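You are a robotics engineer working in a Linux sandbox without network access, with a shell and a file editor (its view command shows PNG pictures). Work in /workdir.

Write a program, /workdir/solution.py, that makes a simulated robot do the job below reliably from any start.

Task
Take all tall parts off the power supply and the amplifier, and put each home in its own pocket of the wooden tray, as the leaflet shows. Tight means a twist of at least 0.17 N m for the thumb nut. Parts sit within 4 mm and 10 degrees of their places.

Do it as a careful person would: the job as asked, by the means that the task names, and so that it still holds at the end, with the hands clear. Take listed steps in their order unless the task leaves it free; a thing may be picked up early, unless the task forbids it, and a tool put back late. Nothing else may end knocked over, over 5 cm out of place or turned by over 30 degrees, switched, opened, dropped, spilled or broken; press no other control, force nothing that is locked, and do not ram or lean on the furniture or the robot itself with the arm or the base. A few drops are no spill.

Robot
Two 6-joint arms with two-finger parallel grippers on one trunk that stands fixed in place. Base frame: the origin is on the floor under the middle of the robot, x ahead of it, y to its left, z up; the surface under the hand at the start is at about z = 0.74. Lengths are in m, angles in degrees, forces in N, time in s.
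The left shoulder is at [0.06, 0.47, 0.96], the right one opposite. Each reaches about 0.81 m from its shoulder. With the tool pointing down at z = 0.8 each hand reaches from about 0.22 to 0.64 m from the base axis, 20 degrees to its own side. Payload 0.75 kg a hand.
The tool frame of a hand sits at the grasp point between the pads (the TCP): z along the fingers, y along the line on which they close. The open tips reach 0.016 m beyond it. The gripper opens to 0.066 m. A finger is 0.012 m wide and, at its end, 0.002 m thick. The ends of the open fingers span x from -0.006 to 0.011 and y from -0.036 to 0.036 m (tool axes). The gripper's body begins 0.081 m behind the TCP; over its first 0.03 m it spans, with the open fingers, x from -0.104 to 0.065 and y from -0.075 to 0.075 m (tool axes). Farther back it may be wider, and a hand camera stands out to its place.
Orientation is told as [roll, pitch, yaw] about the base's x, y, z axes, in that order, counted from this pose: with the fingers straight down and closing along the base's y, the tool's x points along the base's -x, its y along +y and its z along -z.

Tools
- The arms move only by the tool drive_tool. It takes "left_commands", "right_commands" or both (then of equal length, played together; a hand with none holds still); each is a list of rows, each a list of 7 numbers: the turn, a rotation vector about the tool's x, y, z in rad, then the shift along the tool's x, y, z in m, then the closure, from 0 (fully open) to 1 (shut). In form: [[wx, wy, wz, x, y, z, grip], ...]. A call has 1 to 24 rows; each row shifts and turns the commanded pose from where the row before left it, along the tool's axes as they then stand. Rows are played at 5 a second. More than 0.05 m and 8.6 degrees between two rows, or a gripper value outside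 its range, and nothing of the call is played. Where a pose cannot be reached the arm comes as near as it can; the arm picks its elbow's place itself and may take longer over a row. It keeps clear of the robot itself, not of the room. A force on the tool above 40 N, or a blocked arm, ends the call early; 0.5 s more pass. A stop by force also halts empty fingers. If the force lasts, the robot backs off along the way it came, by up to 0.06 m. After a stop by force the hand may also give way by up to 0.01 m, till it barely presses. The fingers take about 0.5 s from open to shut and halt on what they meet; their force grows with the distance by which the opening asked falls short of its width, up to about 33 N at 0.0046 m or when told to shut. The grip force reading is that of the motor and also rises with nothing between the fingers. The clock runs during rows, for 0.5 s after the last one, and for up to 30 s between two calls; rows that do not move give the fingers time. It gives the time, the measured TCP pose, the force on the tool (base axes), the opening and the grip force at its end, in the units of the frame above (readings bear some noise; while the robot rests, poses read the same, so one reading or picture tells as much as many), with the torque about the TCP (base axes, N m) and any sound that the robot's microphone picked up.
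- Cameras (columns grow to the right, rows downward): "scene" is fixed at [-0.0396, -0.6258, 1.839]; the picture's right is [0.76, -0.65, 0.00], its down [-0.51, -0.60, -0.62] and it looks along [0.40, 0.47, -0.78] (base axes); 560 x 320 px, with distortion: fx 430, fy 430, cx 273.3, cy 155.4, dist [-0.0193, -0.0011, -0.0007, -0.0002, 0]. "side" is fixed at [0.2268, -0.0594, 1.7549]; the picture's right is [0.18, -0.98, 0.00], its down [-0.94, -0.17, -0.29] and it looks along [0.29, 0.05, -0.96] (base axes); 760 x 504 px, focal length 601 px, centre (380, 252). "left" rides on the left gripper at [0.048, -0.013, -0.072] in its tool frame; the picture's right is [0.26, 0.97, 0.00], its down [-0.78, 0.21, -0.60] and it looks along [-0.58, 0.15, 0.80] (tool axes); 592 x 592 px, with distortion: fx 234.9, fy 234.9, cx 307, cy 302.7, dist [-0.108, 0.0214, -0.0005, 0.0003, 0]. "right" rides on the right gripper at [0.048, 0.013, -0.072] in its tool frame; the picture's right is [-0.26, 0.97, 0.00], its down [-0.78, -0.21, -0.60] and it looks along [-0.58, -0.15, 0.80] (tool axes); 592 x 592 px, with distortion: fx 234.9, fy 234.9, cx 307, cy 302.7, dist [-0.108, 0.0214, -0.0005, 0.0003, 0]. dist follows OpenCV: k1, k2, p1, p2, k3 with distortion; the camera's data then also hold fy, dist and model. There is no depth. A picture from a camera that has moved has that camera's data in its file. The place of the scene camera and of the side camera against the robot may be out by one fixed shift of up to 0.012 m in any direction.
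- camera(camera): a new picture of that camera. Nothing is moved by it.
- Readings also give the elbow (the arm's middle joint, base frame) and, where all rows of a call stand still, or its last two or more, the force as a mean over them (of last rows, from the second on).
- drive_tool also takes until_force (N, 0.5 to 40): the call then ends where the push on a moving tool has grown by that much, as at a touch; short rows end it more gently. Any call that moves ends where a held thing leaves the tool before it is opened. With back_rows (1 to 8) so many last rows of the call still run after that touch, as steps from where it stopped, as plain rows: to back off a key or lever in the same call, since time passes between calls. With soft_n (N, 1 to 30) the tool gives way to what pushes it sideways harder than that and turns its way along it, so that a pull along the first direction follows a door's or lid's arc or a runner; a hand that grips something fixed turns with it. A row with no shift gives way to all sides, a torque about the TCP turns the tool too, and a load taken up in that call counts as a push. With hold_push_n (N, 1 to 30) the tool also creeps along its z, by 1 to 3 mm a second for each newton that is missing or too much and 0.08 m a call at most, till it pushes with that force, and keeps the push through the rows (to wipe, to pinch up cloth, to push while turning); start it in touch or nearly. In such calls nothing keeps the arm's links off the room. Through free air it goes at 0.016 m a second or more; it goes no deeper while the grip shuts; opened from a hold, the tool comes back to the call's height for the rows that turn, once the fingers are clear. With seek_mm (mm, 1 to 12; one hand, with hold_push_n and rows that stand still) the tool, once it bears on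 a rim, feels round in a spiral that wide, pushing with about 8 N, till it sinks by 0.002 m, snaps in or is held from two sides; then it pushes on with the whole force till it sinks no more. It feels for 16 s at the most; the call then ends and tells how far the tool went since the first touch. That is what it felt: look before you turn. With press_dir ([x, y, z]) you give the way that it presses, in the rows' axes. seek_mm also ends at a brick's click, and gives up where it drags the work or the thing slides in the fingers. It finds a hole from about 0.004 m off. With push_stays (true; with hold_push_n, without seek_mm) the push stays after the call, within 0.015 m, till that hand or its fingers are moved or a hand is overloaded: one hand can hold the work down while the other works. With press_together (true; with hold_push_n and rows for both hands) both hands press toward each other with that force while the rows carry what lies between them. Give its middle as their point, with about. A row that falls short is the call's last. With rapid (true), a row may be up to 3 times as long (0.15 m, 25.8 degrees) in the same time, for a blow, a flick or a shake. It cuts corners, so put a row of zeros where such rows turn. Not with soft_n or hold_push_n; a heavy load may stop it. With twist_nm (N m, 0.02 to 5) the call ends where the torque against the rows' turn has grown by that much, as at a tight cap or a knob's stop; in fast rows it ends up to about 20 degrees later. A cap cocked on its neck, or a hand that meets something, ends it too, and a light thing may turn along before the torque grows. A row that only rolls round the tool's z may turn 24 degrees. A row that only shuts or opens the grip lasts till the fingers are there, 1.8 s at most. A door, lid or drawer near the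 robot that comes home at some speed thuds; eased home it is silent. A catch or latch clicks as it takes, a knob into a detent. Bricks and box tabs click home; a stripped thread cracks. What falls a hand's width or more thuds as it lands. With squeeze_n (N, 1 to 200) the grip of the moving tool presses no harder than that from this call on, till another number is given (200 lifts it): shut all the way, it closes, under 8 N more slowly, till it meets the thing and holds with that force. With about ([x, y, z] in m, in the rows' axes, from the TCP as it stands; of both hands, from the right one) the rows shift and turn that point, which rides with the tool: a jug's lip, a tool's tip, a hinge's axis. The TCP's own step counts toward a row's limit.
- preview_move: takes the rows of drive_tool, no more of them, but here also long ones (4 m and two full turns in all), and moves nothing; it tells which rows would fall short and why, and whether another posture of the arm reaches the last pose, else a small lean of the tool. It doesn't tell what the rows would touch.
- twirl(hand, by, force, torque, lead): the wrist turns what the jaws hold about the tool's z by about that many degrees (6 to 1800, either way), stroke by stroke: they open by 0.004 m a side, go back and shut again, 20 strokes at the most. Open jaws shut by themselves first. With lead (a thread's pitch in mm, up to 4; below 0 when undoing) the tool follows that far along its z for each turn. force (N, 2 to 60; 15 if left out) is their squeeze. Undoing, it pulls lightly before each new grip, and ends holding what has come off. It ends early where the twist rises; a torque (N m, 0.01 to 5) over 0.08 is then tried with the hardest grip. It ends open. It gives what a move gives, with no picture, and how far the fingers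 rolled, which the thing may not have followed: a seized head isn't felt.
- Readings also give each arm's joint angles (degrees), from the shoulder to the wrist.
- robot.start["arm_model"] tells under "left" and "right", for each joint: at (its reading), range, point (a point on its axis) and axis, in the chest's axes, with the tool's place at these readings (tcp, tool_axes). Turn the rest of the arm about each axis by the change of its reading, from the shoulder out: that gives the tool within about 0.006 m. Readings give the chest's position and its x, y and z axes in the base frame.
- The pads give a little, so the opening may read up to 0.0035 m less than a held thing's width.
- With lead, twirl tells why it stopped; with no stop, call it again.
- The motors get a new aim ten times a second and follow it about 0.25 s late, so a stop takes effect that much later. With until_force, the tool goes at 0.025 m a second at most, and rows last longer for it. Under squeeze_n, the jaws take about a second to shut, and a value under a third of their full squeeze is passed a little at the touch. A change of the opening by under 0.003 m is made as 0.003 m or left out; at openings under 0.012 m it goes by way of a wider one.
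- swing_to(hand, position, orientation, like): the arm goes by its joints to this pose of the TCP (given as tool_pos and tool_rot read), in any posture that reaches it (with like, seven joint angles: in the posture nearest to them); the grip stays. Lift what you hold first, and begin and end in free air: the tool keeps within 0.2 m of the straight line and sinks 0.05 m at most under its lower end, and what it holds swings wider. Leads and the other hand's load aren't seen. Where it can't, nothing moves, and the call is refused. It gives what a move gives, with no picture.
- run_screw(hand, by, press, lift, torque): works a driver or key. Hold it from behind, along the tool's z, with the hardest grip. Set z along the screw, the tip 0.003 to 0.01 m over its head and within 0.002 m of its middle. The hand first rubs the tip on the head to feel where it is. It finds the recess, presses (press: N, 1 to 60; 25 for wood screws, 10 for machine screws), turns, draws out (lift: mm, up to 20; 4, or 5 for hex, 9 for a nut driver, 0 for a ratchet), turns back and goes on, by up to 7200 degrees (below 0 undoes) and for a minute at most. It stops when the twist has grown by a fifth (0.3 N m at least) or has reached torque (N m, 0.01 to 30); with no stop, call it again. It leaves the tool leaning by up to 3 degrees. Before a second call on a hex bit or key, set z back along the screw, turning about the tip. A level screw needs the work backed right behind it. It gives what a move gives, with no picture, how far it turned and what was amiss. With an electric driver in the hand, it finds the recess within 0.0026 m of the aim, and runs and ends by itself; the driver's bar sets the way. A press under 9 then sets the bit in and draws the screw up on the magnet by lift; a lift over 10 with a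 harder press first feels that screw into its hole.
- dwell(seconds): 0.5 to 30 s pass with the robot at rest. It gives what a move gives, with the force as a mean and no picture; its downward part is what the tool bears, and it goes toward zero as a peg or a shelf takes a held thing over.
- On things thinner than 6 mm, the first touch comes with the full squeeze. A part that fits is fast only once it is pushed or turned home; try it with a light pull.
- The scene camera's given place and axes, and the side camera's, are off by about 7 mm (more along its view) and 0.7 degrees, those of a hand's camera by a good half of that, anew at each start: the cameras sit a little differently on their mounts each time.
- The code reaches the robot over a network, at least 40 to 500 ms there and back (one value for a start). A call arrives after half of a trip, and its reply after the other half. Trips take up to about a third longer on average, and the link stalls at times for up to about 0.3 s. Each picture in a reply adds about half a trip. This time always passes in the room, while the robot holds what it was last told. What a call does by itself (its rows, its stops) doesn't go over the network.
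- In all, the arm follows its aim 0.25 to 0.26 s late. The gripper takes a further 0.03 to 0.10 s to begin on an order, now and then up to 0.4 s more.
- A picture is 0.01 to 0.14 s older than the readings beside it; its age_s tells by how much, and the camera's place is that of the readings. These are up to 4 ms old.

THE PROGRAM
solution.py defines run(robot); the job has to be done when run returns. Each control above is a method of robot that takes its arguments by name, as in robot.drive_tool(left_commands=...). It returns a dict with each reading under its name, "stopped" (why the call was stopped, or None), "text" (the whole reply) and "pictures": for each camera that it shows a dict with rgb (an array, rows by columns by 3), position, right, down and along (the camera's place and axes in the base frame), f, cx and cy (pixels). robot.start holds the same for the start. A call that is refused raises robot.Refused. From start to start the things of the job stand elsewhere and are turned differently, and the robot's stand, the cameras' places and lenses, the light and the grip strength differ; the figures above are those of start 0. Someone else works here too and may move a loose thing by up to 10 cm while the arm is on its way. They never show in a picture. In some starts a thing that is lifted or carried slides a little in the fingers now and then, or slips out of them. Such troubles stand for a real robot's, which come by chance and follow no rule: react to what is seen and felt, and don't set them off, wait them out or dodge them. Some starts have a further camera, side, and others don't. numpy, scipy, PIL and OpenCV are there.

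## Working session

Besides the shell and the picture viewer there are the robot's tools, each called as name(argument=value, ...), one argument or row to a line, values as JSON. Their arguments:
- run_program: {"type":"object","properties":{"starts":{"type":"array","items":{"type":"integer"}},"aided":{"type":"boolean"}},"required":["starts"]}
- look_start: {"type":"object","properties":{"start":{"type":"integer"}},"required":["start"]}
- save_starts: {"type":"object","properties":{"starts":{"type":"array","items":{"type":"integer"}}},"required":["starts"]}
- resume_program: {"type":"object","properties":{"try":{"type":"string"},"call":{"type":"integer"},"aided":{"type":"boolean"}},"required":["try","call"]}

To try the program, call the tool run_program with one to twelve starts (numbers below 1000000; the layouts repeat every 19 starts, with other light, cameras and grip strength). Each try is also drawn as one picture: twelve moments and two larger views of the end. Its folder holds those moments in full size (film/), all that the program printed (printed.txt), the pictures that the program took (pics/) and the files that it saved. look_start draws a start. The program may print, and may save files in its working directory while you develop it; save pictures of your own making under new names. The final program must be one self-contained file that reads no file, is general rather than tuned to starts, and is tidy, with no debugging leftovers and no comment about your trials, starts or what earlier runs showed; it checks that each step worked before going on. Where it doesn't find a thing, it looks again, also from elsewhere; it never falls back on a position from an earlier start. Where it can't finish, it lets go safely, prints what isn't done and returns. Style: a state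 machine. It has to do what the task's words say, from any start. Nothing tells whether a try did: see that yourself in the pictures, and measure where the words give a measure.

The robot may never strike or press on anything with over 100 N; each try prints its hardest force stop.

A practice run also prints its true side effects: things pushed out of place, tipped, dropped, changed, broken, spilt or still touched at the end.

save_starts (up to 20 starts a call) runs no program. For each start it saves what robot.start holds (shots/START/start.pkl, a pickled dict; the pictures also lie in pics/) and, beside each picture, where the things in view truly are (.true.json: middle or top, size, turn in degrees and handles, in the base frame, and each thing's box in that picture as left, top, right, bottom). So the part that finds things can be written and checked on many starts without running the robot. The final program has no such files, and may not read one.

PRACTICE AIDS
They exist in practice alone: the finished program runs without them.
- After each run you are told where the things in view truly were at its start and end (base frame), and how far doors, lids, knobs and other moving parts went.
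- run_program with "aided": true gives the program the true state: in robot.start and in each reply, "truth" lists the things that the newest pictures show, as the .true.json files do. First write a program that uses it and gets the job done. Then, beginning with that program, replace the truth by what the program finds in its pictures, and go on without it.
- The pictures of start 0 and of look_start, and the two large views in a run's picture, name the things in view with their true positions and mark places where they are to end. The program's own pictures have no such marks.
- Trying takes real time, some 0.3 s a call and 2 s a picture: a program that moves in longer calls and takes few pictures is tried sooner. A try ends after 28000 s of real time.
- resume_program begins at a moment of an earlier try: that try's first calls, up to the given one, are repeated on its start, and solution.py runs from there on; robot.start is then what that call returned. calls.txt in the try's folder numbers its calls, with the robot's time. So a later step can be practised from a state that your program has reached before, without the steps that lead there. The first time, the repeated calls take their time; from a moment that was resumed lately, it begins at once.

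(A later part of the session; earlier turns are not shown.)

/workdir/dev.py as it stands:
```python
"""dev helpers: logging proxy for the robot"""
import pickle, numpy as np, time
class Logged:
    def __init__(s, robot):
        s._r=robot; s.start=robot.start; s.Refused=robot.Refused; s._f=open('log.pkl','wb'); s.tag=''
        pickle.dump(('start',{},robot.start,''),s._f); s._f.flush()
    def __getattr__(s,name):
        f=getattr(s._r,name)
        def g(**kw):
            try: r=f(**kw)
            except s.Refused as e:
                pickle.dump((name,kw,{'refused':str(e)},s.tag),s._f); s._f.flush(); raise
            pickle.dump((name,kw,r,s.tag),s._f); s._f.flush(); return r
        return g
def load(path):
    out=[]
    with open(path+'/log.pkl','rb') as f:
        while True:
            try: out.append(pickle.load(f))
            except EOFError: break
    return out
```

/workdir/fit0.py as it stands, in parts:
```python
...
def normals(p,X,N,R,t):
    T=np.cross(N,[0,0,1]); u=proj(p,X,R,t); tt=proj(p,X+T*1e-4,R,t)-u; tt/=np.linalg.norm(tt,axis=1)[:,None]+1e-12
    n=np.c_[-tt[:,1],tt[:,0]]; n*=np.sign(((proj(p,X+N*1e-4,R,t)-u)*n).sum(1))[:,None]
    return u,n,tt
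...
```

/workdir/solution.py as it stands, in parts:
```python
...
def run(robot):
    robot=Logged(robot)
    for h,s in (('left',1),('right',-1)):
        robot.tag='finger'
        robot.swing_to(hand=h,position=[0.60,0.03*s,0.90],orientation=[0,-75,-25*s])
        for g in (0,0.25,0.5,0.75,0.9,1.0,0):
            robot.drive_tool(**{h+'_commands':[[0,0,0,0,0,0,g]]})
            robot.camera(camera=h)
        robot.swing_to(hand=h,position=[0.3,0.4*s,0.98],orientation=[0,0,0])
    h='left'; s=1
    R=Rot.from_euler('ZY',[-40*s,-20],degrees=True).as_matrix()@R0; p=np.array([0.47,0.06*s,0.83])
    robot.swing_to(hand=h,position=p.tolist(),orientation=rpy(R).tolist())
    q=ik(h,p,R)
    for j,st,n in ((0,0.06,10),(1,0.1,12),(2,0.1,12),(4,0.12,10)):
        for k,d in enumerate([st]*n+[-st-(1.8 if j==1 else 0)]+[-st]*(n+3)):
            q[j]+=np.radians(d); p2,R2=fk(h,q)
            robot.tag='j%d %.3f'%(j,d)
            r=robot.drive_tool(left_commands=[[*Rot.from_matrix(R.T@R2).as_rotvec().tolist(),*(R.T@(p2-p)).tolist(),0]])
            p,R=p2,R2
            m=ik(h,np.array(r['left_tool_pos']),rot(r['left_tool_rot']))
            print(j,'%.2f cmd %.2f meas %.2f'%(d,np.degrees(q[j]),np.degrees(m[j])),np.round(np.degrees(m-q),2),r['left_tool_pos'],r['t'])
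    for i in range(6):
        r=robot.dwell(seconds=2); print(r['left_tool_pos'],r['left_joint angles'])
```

View /workdir/v/a.png

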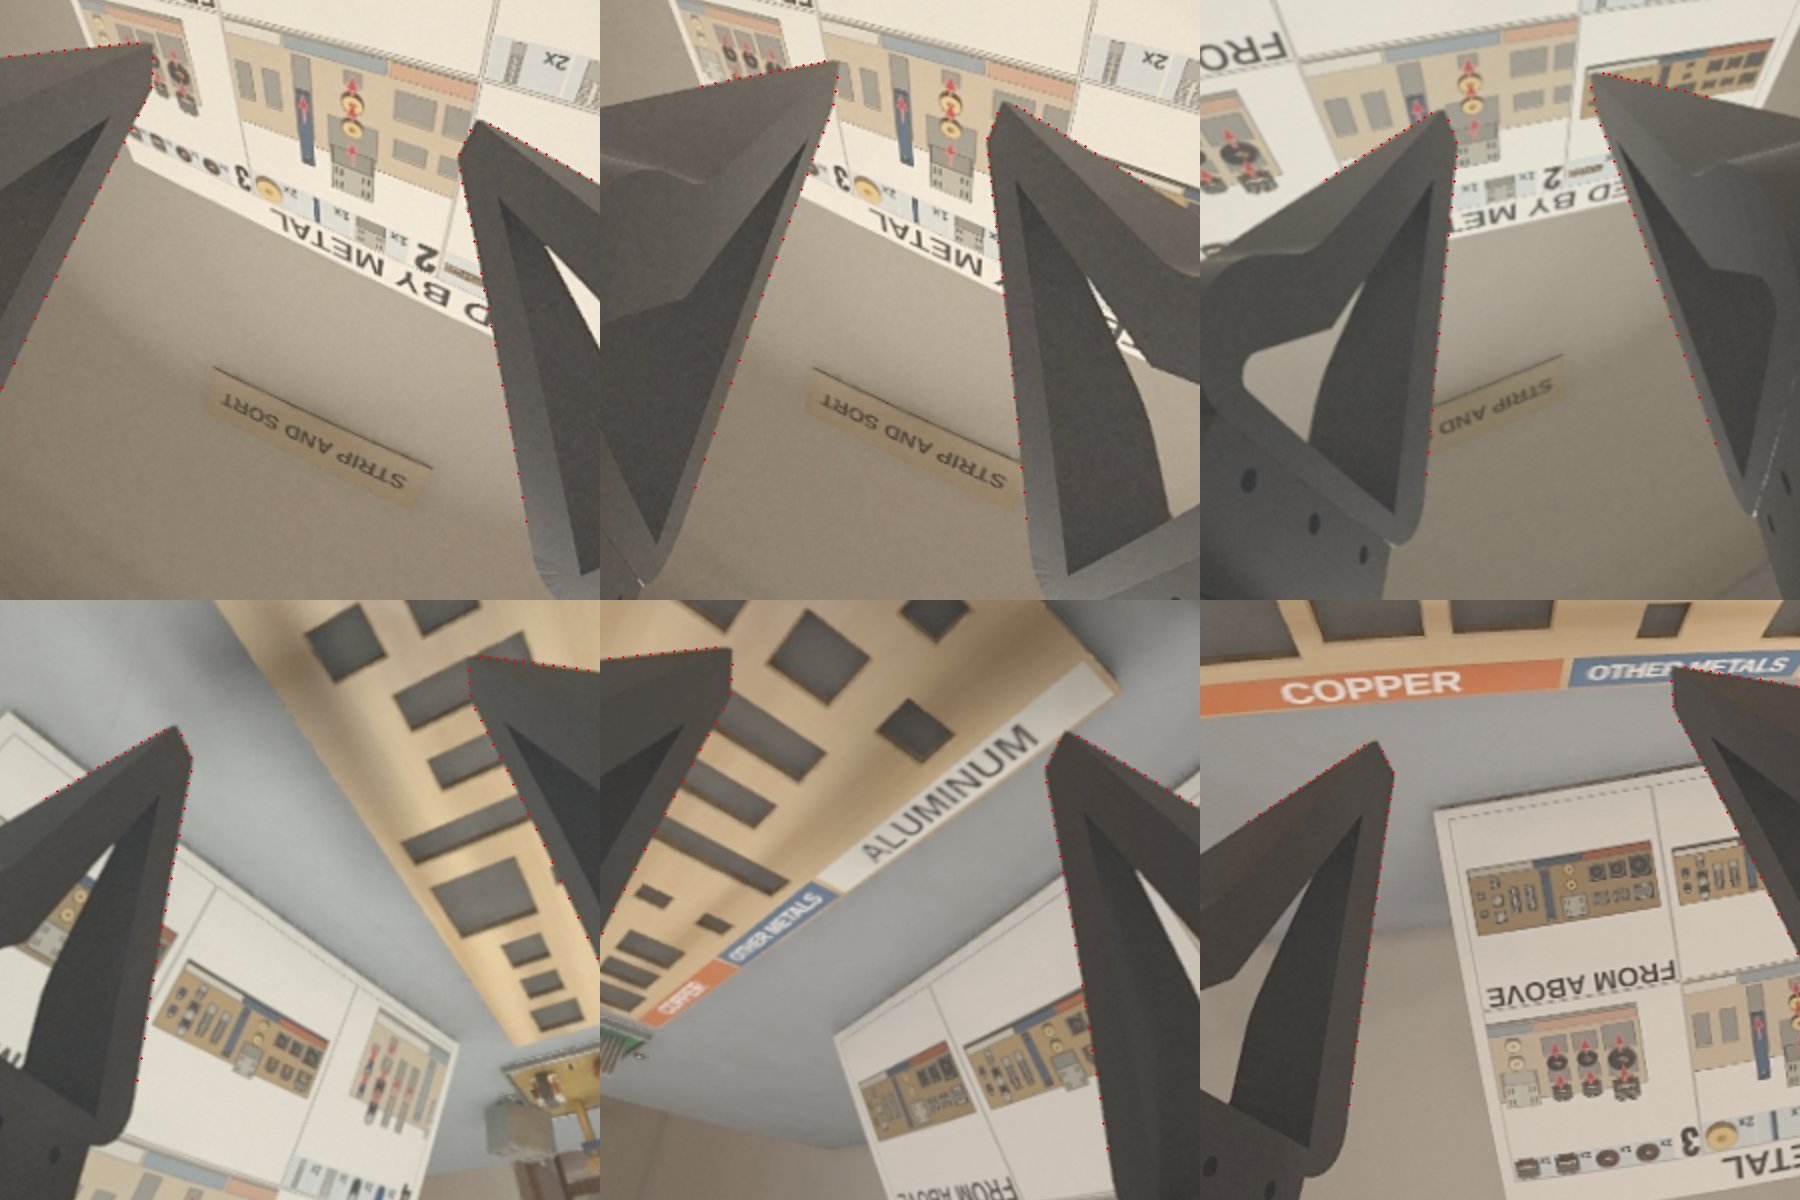

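```bash
cd /workdir
mkdir -p src; cat > src/a_geometry.py <<'E'
"""Strips the power supply and the amplifier and sorts their tall parts into the tray.

The arms' readings are some millimetres and degrees off, so the program first calibrates
each arm against what its camera sees (fingers, tray, boards) and then works in that
corrected frame.  Every part is carried by a planned grasp, directly or by way of a
put-down that both hands reach, and is looked at before and after each step.
Lengths are in metres unless a table says millimetres; poses are 4 x 4 matrices.
"""
import itertools
import math
from dataclasses import dataclass, field

import cv2
import numpy as np
from scipy.spatial import ConvexHull
from scipy.spatial.transform import Rotation

MM = 0.001
DEG = math.pi / 180
UP = np.array([0.0, 0.0, 1.0])


# ---------------------------------------------------------------- geometry

def rot_x(a):
    c, s = math.cos(a), math.sin(a)
    return np.array([[1, 0, 0], [0, c, -s], [0, s, c]])


def rot_y(a):
    c, s = math.cos(a), math.sin(a)
    return np.array([[c, 0, s], [0, 1, 0], [-s, 0, c]])


def rot_z(a):
    c, s = math.cos(a), math.sin(a)
    return np.array([[c, -s, 0], [s, c, 0], [0, 0, 1]])


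def rot_of(vector):
    return cv2.Rodrigues(np.asarray(vector, float))[0]


def rotvec_of(R):
    return Rotation.from_matrix(R).as_rotvec()


def pose(R=None, p=(0, 0, 0)):
    T = np.eye(4)
    if R is not None:
        T[:3, :3] = R
    T[:3, 3] = p
    return T


def flat_pose(x, y, z, yaw):
    return pose(rot_z(yaw), (x, y, z))


def inv(T):
    return pose(T[:3, :3].T, -T[:3, :3].T @ T[:3, 3])


def apply(T, points):
    return points @ T[:3, :3].T + T[:3, 3]


def shifted(T, by):
    return pose(T[:3, :3], T[:3, 3] + by)


def raised(T, height):
    return shifted(T, UP * height)


def step_of(twist):
    """The small pose given by three shifts and a rotation vector."""
    return pose(rot_of(twist[3:]), twist[:3])


def twist_of(T):
    return np.r_[T[:3, 3], rotvec_of(T[:3, :3])]


def between(A, B, share):
    turn = rotvec_of(B[:3, :3] @ A[:3, :3].T)
    return pose(rot_of(turn * share) @ A[:3, :3], A[:3, 3] + (B[:3, 3] - A[:3, 3]) * share)


def gap_between(A, B):
    """Distance and angle between two poses."""
    cosine = (np.sum(A[:3, :3] * B[:3, :3]) - 1) / 2
    return np.linalg.norm(A[:3, 3] - B[:3, 3]), math.acos(min(1.0, max(-1.0, cosine)))


def yaw_of(T):
    return math.atan2(T[1, 0], T[0, 0])


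def tilt_of(T):
    return math.acos(min(1.0, max(-1.0, T[2, 2])))


def wrapped(angle, period=2 * math.pi):
    return (angle + period / 2) % period - period / 2


def unit(v):
    return v / (np.linalg.norm(v, axis=-1, keepdims=True) + 1e-12)


FINGERS_DOWN = np.diag([-1.0, 1.0, -1.0])


def tool_rotation(yaw, lean):
    """Fingers down, their tips leaning toward the heading yaw; they close level."""
    return rot_z(yaw) @ rot_y(-lean) @ FINGERS_DOWN


class Convex:
    """A convex body, for hiding edges and for keeping clear of things."""

    def __init__(self, points):
        hull = ConvexHull(points)
        self.corners = np.asarray(points, float)[hull.vertices]
        planes = hull.equations[np.unique(hull.equations.round(5), axis=0, return_index=True)[1]]
        self.normals, self.offsets = planes[:, :3], planes[:, 3]

    def distance(self, points):
        """A lower bound of each point's distance; below zero inside."""
        return (points @ self.normals.T + self.offsets).max(-1)

    def hides(self, eye, points, margin):
        """Which points have this body, grown by the margin, between them and the eye."""
        at_eye = self.normals @ eye + self.offsets - margin
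        rate = (points - eye) @ self.normals.T
        rate[np.abs(rate) < 1e-12] = 1e-12
        crossing = -at_eye / rate
        enter = np.where(rate < 0, crossing, 0).max(1)
        leave = np.where(rate > 0, crossing, 1).min(1)
        return enter < leave


# ---------------------------------------------------------------- arm kinematics

HANDS = ("left", "right")
SIDE = {"left": 1, "right": -1}
OTHER = {"left": "right", "right": "left"}
UPPER_ARM = np.array([0.05955, 0.0, 0.3])
FOREARM = 0.3
HAND_LENGTH = 0.1998
FULL_GAP = 0.066


def arm_frames(q):
    """Elbow, wrist and the rotations of forearm, wrist and tool, seen from the shoulder."""
    upper = rot_z(q[0]) @ rot_y(q[1])
    fore = upper @ rot_y(q[2])
    rolled = fore @ rot_z(q[3])
    elbow = upper @ UPPER_ARM
    return elbow, elbow + fore[:, 2] * FOREARM, fore, rolled, rolled @ rot_y(q[4]) @ rot_z(q[5])


def forward(q):
    _, wrist, _, _, R = arm_frames(q)
    return pose(R, wrist + R[:, 2] * HAND_LENGTH)


def wrist_of(T):
    return T[:3, 3] - T[:3, 2] * HAND_LENGTH


def backward(T):
    """Joint angles (waist, shoulder, elbow, roll, pitch, spin) with the elbow up."""
    w = wrist_of(T)
    upper, crook = np.linalg.norm(UPPER_ARM), math.atan2(UPPER_ARM[0], UPPER_ARM[2])
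    cosine = (w @ w - upper ** 2 - FOREARM ** 2) / (2 * upper * FOREARM)
    bend = math.acos(min(0.998, max(-1.0, cosine)))
    slope = math.atan2(math.hypot(w[0], w[1]), w[2])
    slope -= math.atan2(FOREARM * math.sin(bend), upper + FOREARM * math.cos(bend))
    waist = math.atan2(w[1], w[0])
    M = (rot_z(waist) @ rot_y(slope + bend)).T @ T[:3, :3]
    return np.array([waist, slope - crook, bend + crook, math.atan2(M[1, 2], M[0, 2]),
                     math.acos(min(1.0, M[2, 2])), math.atan2(M[2, 1], -M[2, 0])])


def gravity_torques(q):
    """About what the arm's own weight puts on each joint, in N m."""
    elbow, wrist, fore, rolled, R = arm_frames(q)
    hand = 0.8 * (R[:, 2] * 0.09 - R[:, 0] * 0.015)
    beyond_elbow = hand + 1.15 * (wrist - elbow)
    beyond_shoulder = beyond_elbow + 2.06 * elbow

    def about(moment, axis):
        return 9.81 * (moment[0] * axis[1] - moment[1] * axis[0])

    return np.array([0, about(beyond_shoulder, fore[:, 1]), about(beyond_elbow, fore[:, 1]),
                     about(hand, fore[:, 2]), about(hand, rolled[:, 1]), 0])


def camera_mount(hand):
    """Where the hand's camera is meant to sit in the tool frame."""
    s = SIDE[hand]
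    along = unit(np.array([-0.576, 0.153 * s, 0.803]))
    right = unit(np.array([along[1], -along[0], 0]))
    return pose(np.c_[right, np.cross(along, right), along], (0.048, -0.013 * s, -0.072))


E
cat > src/b_models.py <<'E'
# ---------------------------------------------------------------- shapes of things

@dataclass
class Edges:
    """Sample points on edges.  sense is +1 where the side that 'out' points to is the
    lighter one, -1 where it is the darker one and 0 where that isn't known."""
    at: np.ndarray
    along: np.ndarray
    out: np.ndarray
    sense: np.ndarray

    def __len__(self):
        return len(self.at)

    def __getitem__(self, which):
        return Edges(self.at[which], self.along[which], self.out[which], self.sense[which])


def joined(edges):
    return Edges(*(np.concatenate([getattr(e, name) for e in edges])
                   for name in ("at", "along", "out", "sense")))


def line_edge(a, b, out, sense, step):
    """Ends and step in millimetres, as in all the shapes below."""
    a, b = np.array(a, float), np.array(b, float)
    n = max(1, round(np.linalg.norm(b - a) / step))
    share = (np.arange(n)[:, None] + 0.5) / n
    return Edges((a + (b - a) * share) * MM, np.tile(unit(b - a), (n, 1)),
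                 np.tile(unit(np.array(out, float)), (n, 1)), np.full(n, sense))


def rectangle_edge(x, y, width, depth, z, sense, step):
    corners = [(x + a * width / 2, y + b * depth / 2, z) for a, b in ((1, -1), (1, 1), (-1, 1), (-1, -1))]
    outs = ((1, 0, 0), (0, 1, 0), (-1, 0, 0), (0, -1, 0))
    return joined([line_edge(corners[i], corners[(i + 1) % 4], outs[i], sense, step) for i in range(4)])


def radials(n):
    angle = (np.arange(n) + 0.5) * 2 * math.pi / n
    return np.c_[np.cos(angle), np.sin(angle), np.zeros(n)]


def circle_edge(x, y, radius, z, sense, step):
    out = radials(max(8, round(2 * math.pi * radius / step)))
    return Edges((out * radius + (x, y, z)) * MM, np.cross(UP, out), out, np.full(len(out), sense))


def box_corners(xs, ys, zs):
    return np.array(list(itertools.product(xs, ys, zs)), float) * MM


class Box:
    def __init__(self, width, depth, low, high, x=0, y=0):
        self.middle = np.array([x, y, (low + high) / 2])
        self.half = np.array([width, depth, high - low]) / 2
        self.body = Convex(box_corners(*np.c_[self.middle - self.half, self.middle + self.half]))

    def edges(self, eye, step):
        found, axes = [], np.eye(3)
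        for k, a, b in itertools.product(range(3), (1, -1), (1, -1)):
            u, v, w = axes[(k + 1) % 3] * a, axes[(k + 2) % 3] * b, axes[k] * self.half
            middle = self.middle + (u + v) * self.half
            if max((eye / MM - middle) @ u, (eye / MM - middle) @ v) > 0:
                found.append(line_edge(middle - w, middle + w, u + v, 0, step))
        return found


class Cylinder:
    def __init__(self, radius, low, high, x=0, y=0):
        self.radius, self.low, self.high, self.axis = radius, low, high, np.array([x, y, 0])
        ring = radials(16) * radius + self.axis
        self.body = Convex(np.r_[ring + UP * low, ring + UP * high] * MM)

    def edges(self, eye, step):
        found = []
        for z, face in ((self.low, -1), (self.high, 1)):
            rim = circle_edge(*self.axis[:2], self.radius, z, 0, step)
            found.append(rim[(((eye - rim.at) * rim.out).sum(1) > 0) | ((eye[2] / MM - z) * face > 0)])
        x, y, _ = eye / MM - self.axis
        if math.hypot(x, y) > self.radius:
            for s in (1, -1):
                out = rot_z(math.atan2(y, x) + s * math.acos(self.radius / math.hypot(x, y)))[:, 0]
                foot = self.axis + out * self.radius
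                found.append(line_edge(foot + UP * self.low, foot + UP * self.high, out, 0, step))
        return found


class Ring:
    """A torus lying flat."""

    def __init__(self, outer, height):
        self.tube, self.radius = height / 2, outer - height / 2
        self.body = Convex(np.concatenate([
            radials(16) * (self.radius + self.tube * math.cos(a)) + UP * self.tube * (1 + math.sin(a))
            for a in np.array([-90, -45, 0, 45, 90]) * DEG]) * MM)

    def edges(self, eye, step):
        radial = radials(round(2 * math.pi * (self.radius + self.tube) / step))
        core = radial * self.radius + UP * self.tube
        to_eye = eye / MM - core
        a, b = (to_eye * radial).sum(1), to_eye[:, 2]
        spread = np.arccos(np.minimum(1, self.tube / np.hypot(a, b)))
        angle = np.arctan2(b, a) - spread * np.sign(eye[2] / MM - self.tube)
        out = radial * np.cos(angle)[:, None] + UP * np.sin(angle)[:, None]
        at = core + out * self.tube
        return [Edges(at * MM, unit(np.cross(out, eye / MM - at)), out, np.zeros(len(at), int))]


EDGE_STEP = 2.0


class Shape:
    """A rigid thing: solids, and marks that are seen on them from above."""

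    def __init__(self, solids=(), marks=()):
        self.solids = solids
        self.marks = [joined(marks)] if marks else []
        self.bodies = [solid.body for solid in solids]

    def edges(self, eye):
        found = [m[eye[2] > m.at[:, 2]] for m in self.marks]
        for solid in self.solids:
            own = joined(solid.edges(eye, EDGE_STEP))
            for body in self.bodies:
                if body is not solid.body:
                    own = own[~body.hides(eye, own.at, -0.2 * MM)]
            found.append(own)
        return joined(found)


def finger_shape(gap):
    """The outline of both fingers in the tool frame."""
    lines = (((8.09, 2.74, 14), (13.93, 15.08, -15), (1, 1, 0)),
             ((-2.97, 0.23, 12), (-25.19, 6.4, -48), (-1, -1, 0)),
             ((6, -0.07, 15.1), (-1.5, -0.07, 15.1), (0, -1, 1)))
    half = np.array([0, gap / MM / 2, 0])
    edges = joined([line_edge((a + half) * flip, (b + half) * flip, out * flip, 1, 2.0)
                    for a, b, out in lines for flip in np.array([(1, 1, 1), (1, -1, 1)])])
    shape = Shape()
    shape.edges = lambda eye: edges
    return shape


# A finger in slices from its tip back: z, the span in x, the span in y beyond the half gap.
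FINGER_SLICES = ((15.6, (-2, 8), (0, 2.4)), (-15, (-13, 14), (3, 15.1)), (-40, (-22.5, 21), (5.5, 26)),
                 (-52, (-26, 27.5), (6.5, 26)), (-81, (-25, 22), (7, 26)))
FINGER_BODIES = {s: [Convex(np.concatenate([box_corners(xs, np.array(ys) * s, [z]) for z, xs, ys in pair]))
                     for pair in (FINGER_SLICES[:3], FINGER_SLICES[2:])] for s in (1, -1)}
FINGER_TIP = np.array([3, 0, 15.6]) * MM

TABLE_Z = 0.74
TRAY_SIZE = (440, 160, 12)
TRAY_Z = TABLE_Z + TRAY_SIZE[2] * MM
POCKET_DEPTH = 4 * MM
BOARD_Z = TABLE_Z + 6.6 * MM

# Pockets in the tray's frame (x along it from the copper end, y away from the labels).
POCKETS = {
    "transformer": [(-186, 35.5, 44, 37)],
    "choke": [(-132, 35.6, 33, 27), (-84, 35.6, 33, 27)],
    "wide coil": [(-186, -26.3, 49.2, 49.2)],
    "narrow coil": [(-132, -26.2, 37.3, 37.3), (-84, -26.2, 37.3, 37.3)],
    "cover": [(-20, 43.8, 57, 51)],
    "nut": [(-20, -6.1, 18, 18), (-20, -43, 18, 18)],
    "brace": [(39, 8, 21, 123)],
    "long block": [(80, 8, 21, 59), (118, 8, 21, 59)],
    "fat capacitor": [(158, 44, 25, 25), (158, 3, 25, 25)],
    "short block": [(158, -40, 19, 23)],
    "slim capacitor": [(196, 30, 16, 16), (196, -14, 16, 16)],
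}
ALL_POCKETS = [pocket for pockets in POCKETS.values() for pocket in pockets]

# The flat chips of each board, which serve as landmarks.
CHIPS = {
    "supply": [(6.7, 75.2, 25.7, 26.4), (-21.5, 75.4, 13.3, 6.9), (53.7, 39.5, 10.1, 5.2), (8.5, 7.7, 13.6, 6.5),
               (35.5, -30.6, 13.5, 4.4), (61.7, -50.2, 12.1, 4.7), (-26.7, -68.1, 16.3, 6.0),
               (17.8, -67.3, 18.7, 18.7), (15.5, -88.7, 13.7, 5.8)],
    "amplifier": [(-27.0, 61.1, 16.3, 8.1), (30.3, 66.0, 15.3, 6.9), (-26.5, 37.8, 22.1, 22.5), (7.2, 44.1, 17.3, 6.9),
                  (43.4, 12.5, 15.5, 7.0), (-26.8, -5.8, 8.9, 5.6), (14.4, -6.7, 10.0, 5.3),
                  (-27.1, -40.2, 12.6, 4.5), (-9.6, -78.4, 24.2, 24.1)],
}
BOARD_SIZE = (163, 203)
BOARD_OF = {"left": "supply", "right": "amplifier"}


def board_shape(name):
    chips = [rectangle_edge(*chip, 1.2, 1, 2.5) for chip in CHIPS[name]]
    pads = [circle_edge(70.3 * a, 90 * b, 3.4, 0, -1, 2) for a in (1, -1) for b in (1, -1)]
    return Shape(marks=chips + pads)


LANDMARKS = {
    "tray": Shape(marks=[rectangle_edge(*pocket, 0, 1, 4.5) for pocket in ALL_POCKETS]),
    "supply": board_shape("supply"),
    "amplifier": board_shape("amplifier"),
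}
LANDMARK_Z = {"tray": TRAY_Z, "supply": BOARD_Z, "amplifier": BOARD_Z}


E
cat > src/c_vision.py <<'E'
# ---------------------------------------------------------------- fitting shapes to pictures

class View:
    """A picture with its lens; 'pose' is the camera's place in the world."""

    def __init__(self, picture):
        self.rgb = picture["rgb"]
        self.focal = np.array([picture["f"], picture.get("fy", picture["f"])])
        self.centre = np.array([picture["cx"], picture["cy"]])
        self.dist = np.asarray(picture.get("dist", np.zeros(5)), float)
        axes = np.array([picture["right"], picture["down"], picture["along"]]).T
        self.pose = pose(Rotation.from_matrix(axes).as_matrix(), picture["position"])
        self.size = np.array(self.rgb.shape[1::-1])
        self.image = self.rgb.astype(np.float32)
        self.fingers = []
        self._slopes = {}

    def pixels(self, points):
        """Pixels of points that are given in the camera's frame."""
        depth = np.maximum(points[..., 2], 1e-3)
        x, y = np.clip(points[..., 0] / depth, -3, 3), np.clip(points[..., 1] / depth, -3, 3)
        k1, k2, p1, p2 = self.dist[:4]
        r2 = x * x + y * y
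        k = 1 + r2 * (k1 + k2 * r2)
        return np.stack([x * k + 2 * p1 * x * y + p2 * (r2 + 2 * x * x),
                         y * k + 2 * p2 * x * y + p1 * (r2 + 2 * y * y)], -1) * self.focal + self.centre

    def project(self, points):
        return self.pixels(apply(inv(self.pose), points))

    def inside(self, pixels, border=4):
        return ((pixels > border) & (pixels < self.size - 1 - border)).all(-1)

    def sample(self, pixels):
        pixels = pixels.astype(np.float32)
        return cv2.remap(self.image, pixels[..., 0], pixels[..., 1], cv2.INTER_LINEAR,
                         borderMode=cv2.BORDER_REPLICATE)

    def slopes(self, blur):
        """Gradients of the log colours, as [row, column, channel, x or y]."""
        if blur not in self._slopes:
            soft = cv2.GaussianBlur(np.log(self.image + DARK), (0, 0), blur)
            self._slopes[blur] = np.stack([cv2.Sobel(soft, -1, 1, 0), cv2.Sobel(soft, -1, 0, 1)], -1) * blur / 3.2
        return self._slopes[blur]

    def visible(self, shape, T, bodies):
        """The edges of a shape at pose T that neither the fingers nor these bodies hide."""
        edges = shape.edges(apply(inv(T), self.pose[:3, 3]))
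        in_camera = apply(inv(self.pose) @ T, edges.at)
        edges = edges[(in_camera[:, 2] > 0.02) & self.inside(self.pixels(in_camera))]
        for body, place, margin in list(self.fingers) + list(bodies):
            back = inv(place)
            edges = edges[~body.hides(apply(back, self.pose[:3, 3]), apply(back @ T, edges.at), margin)]
        return edges

    def traces(self, edges, T):
        """Pixels of the edges at pose T, and their normals in the picture."""
        M = inv(self.pose) @ T
        at = self.pixels(apply(M, edges.at))
        along = unit(self.pixels(apply(M, edges.at + edges.along * 1e-4)) - at)
        normal = np.c_[-along[:, 1], along[:, 0]]
        outward = self.pixels(apply(M, edges.at + edges.out * 1e-4)) - at
        return at, normal * np.where((outward * normal).sum(1) < 0, -1, 1)[:, None]

    def rates(self, edges, T, normal):
        """Pixels that each edge moves along its normal per twist of the shape in its own frame."""
        M = inv(self.pose) @ T
        points = apply(M, edges.at)
        at = self.pixels(points)
        slope = np.stack([((self.pixels(points + d * 1e-5) - at) * normal).sum(1) for d in np.eye(3)], 1) / 1e-5
        slope = slope @ M[:3, :3]
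        return np.c_[slope, np.cross(edges.at, slope)]

    def nearest_edges(self, at, normal, sense, reach):
        """Offset along each normal to the likeliest edge, and that edge's contrast."""
        s = np.arange(-reach - 1.5, reach + 1.6, 0.5)
        line = at[:, None] + normal[:, None] * s[None, :, None]
        along = np.c_[normal[:, 1], -normal[:, 0]][:, None]
        colours = sum(self.sample(line + along * k) for k in (-1.2, 0, 1.2)) / 3
        change = colours[:, 2:] - colours[:, :-2]
        strength = np.where(sense[:, None] == 0, np.sqrt((change ** 2).mean(2)), change.mean(2) * sense[:, None])
        contrast = strength / (colours[:, 1:-1].mean(2) + DARK)
        before, here, after = strength[:, :-2], strength[:, 1:-1], strength[:, 2:]
        contrast, s = contrast[:, 1:-1], s[2:-2]
        merit = np.where((here >= before) & (here > after) & (contrast > FAINT),
                         contrast / (contrast + 0.1 + 1e-3 * (contrast < 0)) * np.exp(-(s / reach) ** 2), 0)
        row, best = np.arange(len(at)), merit.argmax(1)
        a, b, c = before[row, best], here[row, best], after[row, best]
        offset = s[best] + 0.25 * np.clip((a - c) / np.minimum(a - 2 * b + c, -1e-6), -1, 1)
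        return offset, np.where(merit[row, best] > 0, contrast[row, best], 0)


DARK = 12.0
FAINT = 0.02
EDGE_NOISE = 0.9


@dataclass
class Fit:
    pose: np.ndarray
    support: float
    count: int
    information: np.ndarray


def spread_of(shift, turn):
    """Columns: how far a pose may be out, as twists in its own frame."""
    return np.diag(np.r_[np.broadcast_to(shift, 3), np.broadcast_to(turn, 3)])


def refine(sights, shape, guess, spread, start=None, reaches=(4, 3, 2, 2)):
    """Draws a shape onto the edges of the (view, hiding bodies) pairs in sights."""
    z = np.zeros(spread.shape[1]) if start is None else start.copy()
    information, support, count = np.zeros((6, 6)), 0.0, 0
    for reach in reaches:
        T = guess @ step_of(spread @ z)
        found = []
        for view, bodies in sights:
            edges = view.visible(shape, T, bodies)
            if len(edges):
                at, normal = view.traces(edges, T)
                found.append((view.rates(edges, T, normal), *view.nearest_edges(at, normal, edges.sense, reach)))
        if not found:
            break
        rates, offset, contrast = (np.concatenate(x) for x in zip(*found))
        J, trust, move = rates @ spread, contrast / (contrast + 0.04), np.zeros(len(z))
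        for width in (0.6, 0.4, 0.3, 0.25):
            weight = trust / (1 + ((offset - J @ move) / (reach * width)) ** 2) ** 2 / EDGE_NOISE ** 2
            move = np.linalg.solve(J.T @ (J * weight[:, None]) + np.eye(len(z)), J.T @ (weight * offset) - z)
        z += move
        information = rates.T @ (rates * weight[:, None])
        support, count = np.mean(trust * np.exp(-((offset - J @ move) / 0.8) ** 2)), len(offset)
    return Fit(guess @ step_of(spread @ z), float(support), count, information)


def edge_scores(view, edges, normal, poses, blur):
    """How well the edges lie on the picture's gradients, for each of many poses."""
    M = (inv(view.pose) @ poses).astype(np.float32)
    at = view.pixels(edges.at.astype(np.float32) @ M[:, :3, :3].transpose(0, 2, 1) + M[:, None, :3, 3])
    cell = np.clip(at + 0.5, 0, view.size - 1).astype(np.int32)
    slopes = view.slopes(blur)[cell[..., 1], cell[..., 0]]
    across = slopes[..., 0] * normal[..., 0, None] + slopes[..., 1] * normal[..., 1, None]
    strength = np.where(edges.sense == 0, np.sqrt((across ** 2).mean(-1)), across.mean(-1) * edges.sense)
    total = np.sqrt((slopes ** 2).sum(-1).mean(-1))
    return (strength * np.abs(strength) / (total * (total + 0.12) + 1e-9) * view.inside(at)).mean(1)


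def search(sights, shape, guess, spread, tries=4):
    """The best fit within about three spreads of the guess."""
    view, bodies = sights[0]
    edges = view.visible(shape, guess, bodies)
    if len(edges) < 12:
        return Fit(guess, 0.0, 0, np.zeros((6, 6)))
    edges = edges[::math.ceil(len(edges) / 130)]
    _, normal = view.traces(edges, guess)
    _, sizes, ways = np.linalg.svd(view.rates(edges, guess, normal) @ spread / math.sqrt(len(edges)), False)
    pitch = 1.5
    while np.prod(2 * np.floor(2.8 * sizes / pitch) + 1) > 20000:
        pitch *= 1.15
    grid = np.stack(np.meshgrid(*(np.arange(-n, n + 1) * pitch / max(size, 1e-9)
                                  for size, n in zip(sizes, np.floor(2.8 * sizes / pitch)))), -1)
    grid = grid.reshape(-1, len(sizes))
    grid = grid[np.linalg.norm(grid, axis=1) < 3.2]
    twists = grid @ ways @ spread.T
    steps = np.tile(np.eye(4), (len(grid), 1, 1))
    steps[:, :3, :3], steps[:, :3, 3] = Rotation.from_rotvec(twists[:, 3:]).as_matrix(), twists[:, :3]
    blur = max(1.0, round(pitch * 1.5) / 2)
    scores = np.concatenate([edge_scores(view, edges, normal, guess @ steps[i:i + 1000], blur)
                             for i in range(0, len(grid), 1000)])
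    scores -= 0.002 * (grid ** 2).sum(1)
    reaches = [r for r in (14, 9, 6, 4) if r < 2.7 * pitch] + [3, 2, 2]
    fits = []
    while len(fits) < tries and scores.max() > -1:
        best = grid[scores.argmax()]
        scores[np.linalg.norm((grid - best) * sizes, axis=1) < 1.8 * pitch] = -2
        fits.append(refine(sights, shape, guess, spread, best @ ways, reaches))
    return max(fits, key=lambda fit: fit.support * min(1, fit.count / (0.8 * max(f.count for f in fits) + 1)))


def overhead(view, middle, size, pitch):
    """The level plane through middle as seen from above: x to the right, y downward."""
    xs, ys = ((np.arange(round(extent / pitch)) + 0.5) * pitch - extent / 2 for extent in size)
    points = np.stack(np.broadcast_arrays(xs[None, :], ys[:, None], 0.0), -1) + middle
    return view.sample(view.project(points)), points


def plan_drawing(name, yaw, pitch):
    """A rough coloured plan of the tray or a board, lying on the bench, with a weight for each cell."""
    width, depth = TRAY_SIZE[:2] if name == "tray" else BOARD_SIZE
    if name == "tray":
        patches = [((0, 0, width, depth), (190, 145, 95)), ((-138, -69, 160, 18), (190, 75, 40)),
                   ((2, -69, 112, 18), (55, 85, 120)), ((140, -69, 156, 18), (200, 200, 195))]
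        patches += [(pocket, (60, 56, 52)) for pocket in ALL_POCKETS]
    else:
        patches = [((0, 0, width, depth), (140, 135, 125)),
                   ((0, 0, width - 11, depth - 11), (135, 95, 40) if name == "supply" else (30, 105, 50))]
        patches += [(chip, (50, 48, 48)) for chip in CHIPS[name]]
    outline = (0, 0, width + 30, depth + 30)
    half = np.ceil(np.abs(rot_z(yaw)[:2, :2]) @ outline[2:] * MM / 2 / pitch).astype(int)
    xs, ys = (np.arange(-n, n + 1) * pitch / MM for n in half)
    local = np.stack(np.broadcast_arrays(xs[None, :], ys[:, None]), -1) @ rot_z(yaw)[:2, :2]

    def covered(patch):
        return np.clip(0.5 + (np.array(patch[2:]) / 2 - np.abs(local - patch[:2])) * MM / pitch, 0, 1).prod(-1)

    drawing = np.full(local.shape[:2] + (3,), 112.0)
    for patch, colour in patches:
        drawing += (np.array(colour) - drawing) * covered(patch)[..., None]
    return drawing.astype(np.float32), covered(outline).astype(np.float32)


def opponent_colours(image):
    """Lightness and two hue channels that a colour cast only shifts."""
    r, g, b = np.log(image + DARK).transpose(2, 0, 1)
    return [(r + g + b) / 6, r - g, (r + g) / 2 - b]


def match_plan(view, name, middle, size, yaws, pitch=4 * MM):
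    """Where on the bench the plan of the tray or a board fits a view best: (score, pose)."""
    image, points = overhead(view, np.array([*middle, LANDMARK_Z[name]]), size, pitch)
    channels, best = opponent_colours(image), (-1.0, None)
    for yaw in yaws:
        drawing, weight = plan_drawing(name, yaw, pitch)
        weight /= weight.sum()
        product = variance = norm = 0
        for seen, drawn in zip(channels, opponent_colours(drawing)):
            drawn = drawn - (drawn * weight).sum()
            product = product + cv2.filter2D(seen, -1, drawn * weight)
            variance = variance + cv2.filter2D(seen ** 2, -1, weight) - cv2.filter2D(seen, -1, weight) ** 2
            norm += (drawn ** 2 * weight).sum()
        score = product / np.sqrt(norm * (np.maximum(variance, 0) + 0.2 * norm))
        cell = np.unravel_index(score.argmax(), score.shape)
        if score[cell] > best[0]:
            best = float(score[cell]), pose(rot_z(yaw), points[cell])
    return best


# ---------------------------------------------------------------- calibration

class Calibration:
    """A Kalman filter over the arms' errors and the places of tray and boards.

    Of each arm it holds the joints' offsets, their give under the arm's weight, the
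    shoulder's pose and the camera's pose on the hand; of each landmark x, y and yaw.
    """
    ARM_SPREAD = np.r_[np.array([1.3, 1, 1, 3, 2.5, 3.5]) * DEG, np.array([0.03, 0.15, 0.2, 0.2]) * DEG,
                       [3 * MM] * 3, [0.3 * DEG] * 2, [4.5 * MM] * 3, [0.55 * DEG] * 3]
    USUAL_GIVE = np.array([0, -0.1, -0.4, -0.1]) * DEG
    SLACK = np.diag(np.r_[[0.3 * MM] * 3, [0.1 * DEG] * 3] ** 2)

    def __init__(self, shoulders):
        self.shoulders = shoulders
        n = len(self.ARM_SPREAD)
        self.slots = {hand: np.arange(n) + n * i for i, hand in enumerate(HANDS)}
        self.slots.update({name: np.arange(3) + 2 * n + 3 * i for i, name in enumerate(LANDMARKS)})
        self.x = np.zeros(2 * n + 3 * len(LANDMARKS))
        self.P = np.diag(np.r_[self.ARM_SPREAD, self.ARM_SPREAD, np.ones(3 * len(LANDMARKS))] ** 2)
        self.prior, self.history = None, []

    def set_landmark(self, name, T, shift, turn):
        """Forgets what was known of a landmark's place."""
        slot = self.slots[name]
        self.x[slot] = T[0, 3], T[1, 3], yaw_of(T)
        self.P[slot, :] = self.P[:, slot] = 0
        self.P[slot, slot] = shift ** 2, shift ** 2, turn ** 2
        self.prior, self.history = (self.x.copy(), self.P.copy()), []

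    def loosen(self, name, shift, turn):
        slot = self.slots[name]
        self.P[slot, slot] += shift ** 2, shift ** 2, turn ** 2

    def landmark(self, name, x=None):
        u, v, yaw = (self.x if x is None else x)[self.slots[name]]
        return flat_pose(u, v, LANDMARK_Z[name], yaw)

    def shoulder(self, hand, x=None):
        own = (self.x if x is None else x)[self.slots[hand]]
        return pose(rot_x(own[13]) @ rot_y(own[14]), self.shoulders[hand] + own[10:13])

    def joint_errors(self, hand, q, x=None):
        own = (self.x if x is None else x)[self.slots[hand]]
        return own[:6] + np.r_[0, own[6:10] + self.USUAL_GIVE, 0] * gravity_torques(q)

    def tool(self, hand, q, x=None):
        """The tool's true pose at these joint readings."""
        return self.shoulder(hand, x) @ forward(q + self.joint_errors(hand, q, x))

    def joints(self, hand, T):
        """The joint readings at which the tool truly stands at T."""
        q = backward(inv(self.shoulder(hand)) @ T)
        return q - self.joint_errors(hand, q - self.x[self.slots[hand][:6]])

    def mount(self, hand, x=None):
        return camera_mount(hand) @ step_of((self.x if x is None else x)[self.slots[hand][15:]])

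    def sighting(self, hand, q, name, x):
        """The pose of a landmark, or of the fingers, in the camera's frame."""
        if name == "fingers":
            return inv(self.mount(hand, x))
        return inv(self.tool(hand, q, x) @ self.mount(hand, x)) @ self.landmark(name, x)

    def linearised(self, hand, q, name, x):
        """The sighting, and its rates as twists of the camera."""
        seen = self.sighting(hand, q, name, x)
        rates = np.zeros((6, len(x)))
        for i in np.r_[self.slots[hand], self.slots.get(name, [])].astype(int):
            nudged = x.copy()
            nudged[i] += 1e-6
            D = self.sighting(hand, q, name, nudged) @ inv(seen)
            rates[:, i] = np.r_[D[:3, 3], D[2, 1], D[0, 2], D[1, 0]] / 1e-6
        return seen, rates

    def expect(self, hand, q, name):
        """The expected sighting, and its spread in the landmark's own frame."""
        seen, rates = self.linearised(hand, q, name, self.x)
        carry = adjoint(inv(seen))
        return seen, carry @ np.linalg.cholesky(rates @ self.P @ rates.T + self.SLACK)

    def learn(self, hand, q, name, seen, information):
        carry = adjoint(seen)
        noise = carry @ np.linalg.inv(information + np.eye(6) * 25) @ carry.T
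        entry = hand, q, name, seen, noise + self.SLACK * (0.1 if name == "fingers" else 1)
        self.history.append(entry)
        self.update(entry, self.x.copy())

    def update(self, entry, about):
        hand, q, name, seen, noise = entry
        expected, H = self.linearised(hand, q, name, about)
        gain = self.P @ H.T @ np.linalg.inv(H @ self.P @ H.T + noise)
        self.x = self.x + gain @ (twist_of(seen @ inv(expected)) - H @ (self.x - about))
        keep = np.eye(len(self.x)) - gain @ H
        self.P = keep @ self.P @ keep.T + gain @ noise @ gain.T

    def reconsider(self):
        """Goes over the sightings so far again, linearised about the present estimate."""
        about = self.x.copy()
        self.x, self.P = self.prior[0].copy(), self.prior[1].copy()
        for entry in self.history:
            self.update(entry, about)


def adjoint(T):
    """Carries a twist from T's own frame into the frame that T is given in."""
    R = T[:3, :3]
    return np.block([[R, np.cross(T[:3, 3], R.T).T], [np.zeros((3, 3)), R]])


E
cat > build.py <<'E'
import glob,sys
def text(): return ''.join(open(f).read() for f in sorted(glob.glob('/workdir/src/*.py')))
if __name__=='__main__':
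    s=text(); open('/workdir/lib.py','w').write(s)
    if len(sys.argv)>1:
        if sys.argv[1]!='final': s+='\n\n'+open(sys.argv[1]).read()
        open('/workdir/solution.py','w').write(s)
E
python3 build.py; cat > t.py <<'E'
from lib import *; import pickle,json,time
for s in range(19):
    d=pickle.load(open(f'shots/{s}/start.pkl','rb')); T={x['name']:x for x in json.load(open(f'shots/{s}/pics/000_side.true.json'))['things']}
    v=View(d['pictures']['scene']); t0=time.time(); o=''
    for name,c,y in(('tray',T['pocket tray']['centre'],T['pocket tray']['yaw']),('supply',np.add(T['wide ring coil']['centre'],[0,.045,0]),-90),('amplifier',np.add(T['short cooling block']['centre'],[.045,0,0]),-90)):
        sc,P=match_plan(v,name,(0.55,0),(0.6,1.3),np.arange(0,360,4 if name=='tray' else 10)*DEG)
        o+=' | %.2f %4.0f %4.0f %4.0f'%(sc,(P[0,3]-c[0])*1e3,(P[1,3]-c[1])*1e3,wrapped(yaw_of(P)-y*DEG)/DEG)
    print(s,o,'%.1f'%(time.time()-t0))
E
python3 t.py
```

```text
0  | 0.37  -21    3    0 | 0.62  -18   -1    0 | 0.47  -22    5    0 4.2
1  | 0.40   -4   -5    1 | 0.64   -2   -9    0 | 0.34   -2   -3    0 4.1
2  | 0.41   -6    5   -1 | 0.67   -2    1    0 | 0.48   -2    3    0 4.1
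3  | 0.31   29  -19   -0 | 0.59   30  -13    0 | 0.46   34  -23    0 4.1
4  | 0.52   16  -21   -1 | 0.36   38  -17    0 | 0.48   18  -31    0 4.0
5  | 0.58   16   10   -2 | 0.65   18   19    0 | 0.49   14    1    0 4.1
6  | 0.61  -11    7    1 | 0.62  -10   19    0 | 0.43  -14    5    0 4.1
7  | 0.47   11   -4   -2 | 0.50   34    7    0 | 0.27   34   17  -90 4.1
8  | 0.33  -12  -16   -1 | 0.56  -14  -13    0 | 0.52  -14  -15    0 4.0
9  | 0.56  -10    2    2 | 0.51  -10    5    0 | 0.43  -10   -5    0 4.1
10  | 0.43    8  -10   -1 | 0.52   10   -9    0 | 0.46    6  -15    0 4.1
11  | 0.61   -6  -11   -2 | 0.67    2  -13    0 | 0.28  -50    1   80 4.1
12  | 0.61    9   11    2 | 0.42   38 -473  100 | 0.48    6   13    0 4.1
13  | 0.60    8   23    0 | 0.65   10   39    0 | 0.34   10   13    0 4.2
14  | 0.31    5    1    0 | 0.60    0    1    0 | 0.46    8   -1    0 4.2
15  | 0.62   12    9    2 | 0.54   14    5    0 | 0.43   14   11 -180 4.1
16  | 0.50   11    2   -0 | 0.64   10    7    0 | 0.25   34  -19   90 4.0
17  | 0.40    8    0    2 | 0.54   10    3    0 | 0.38   10   -3    0 4.0
18  | 0.24 -185 -508   -4 | 0.54   16   11    0 | 0.44   24    1    0 4.0
```

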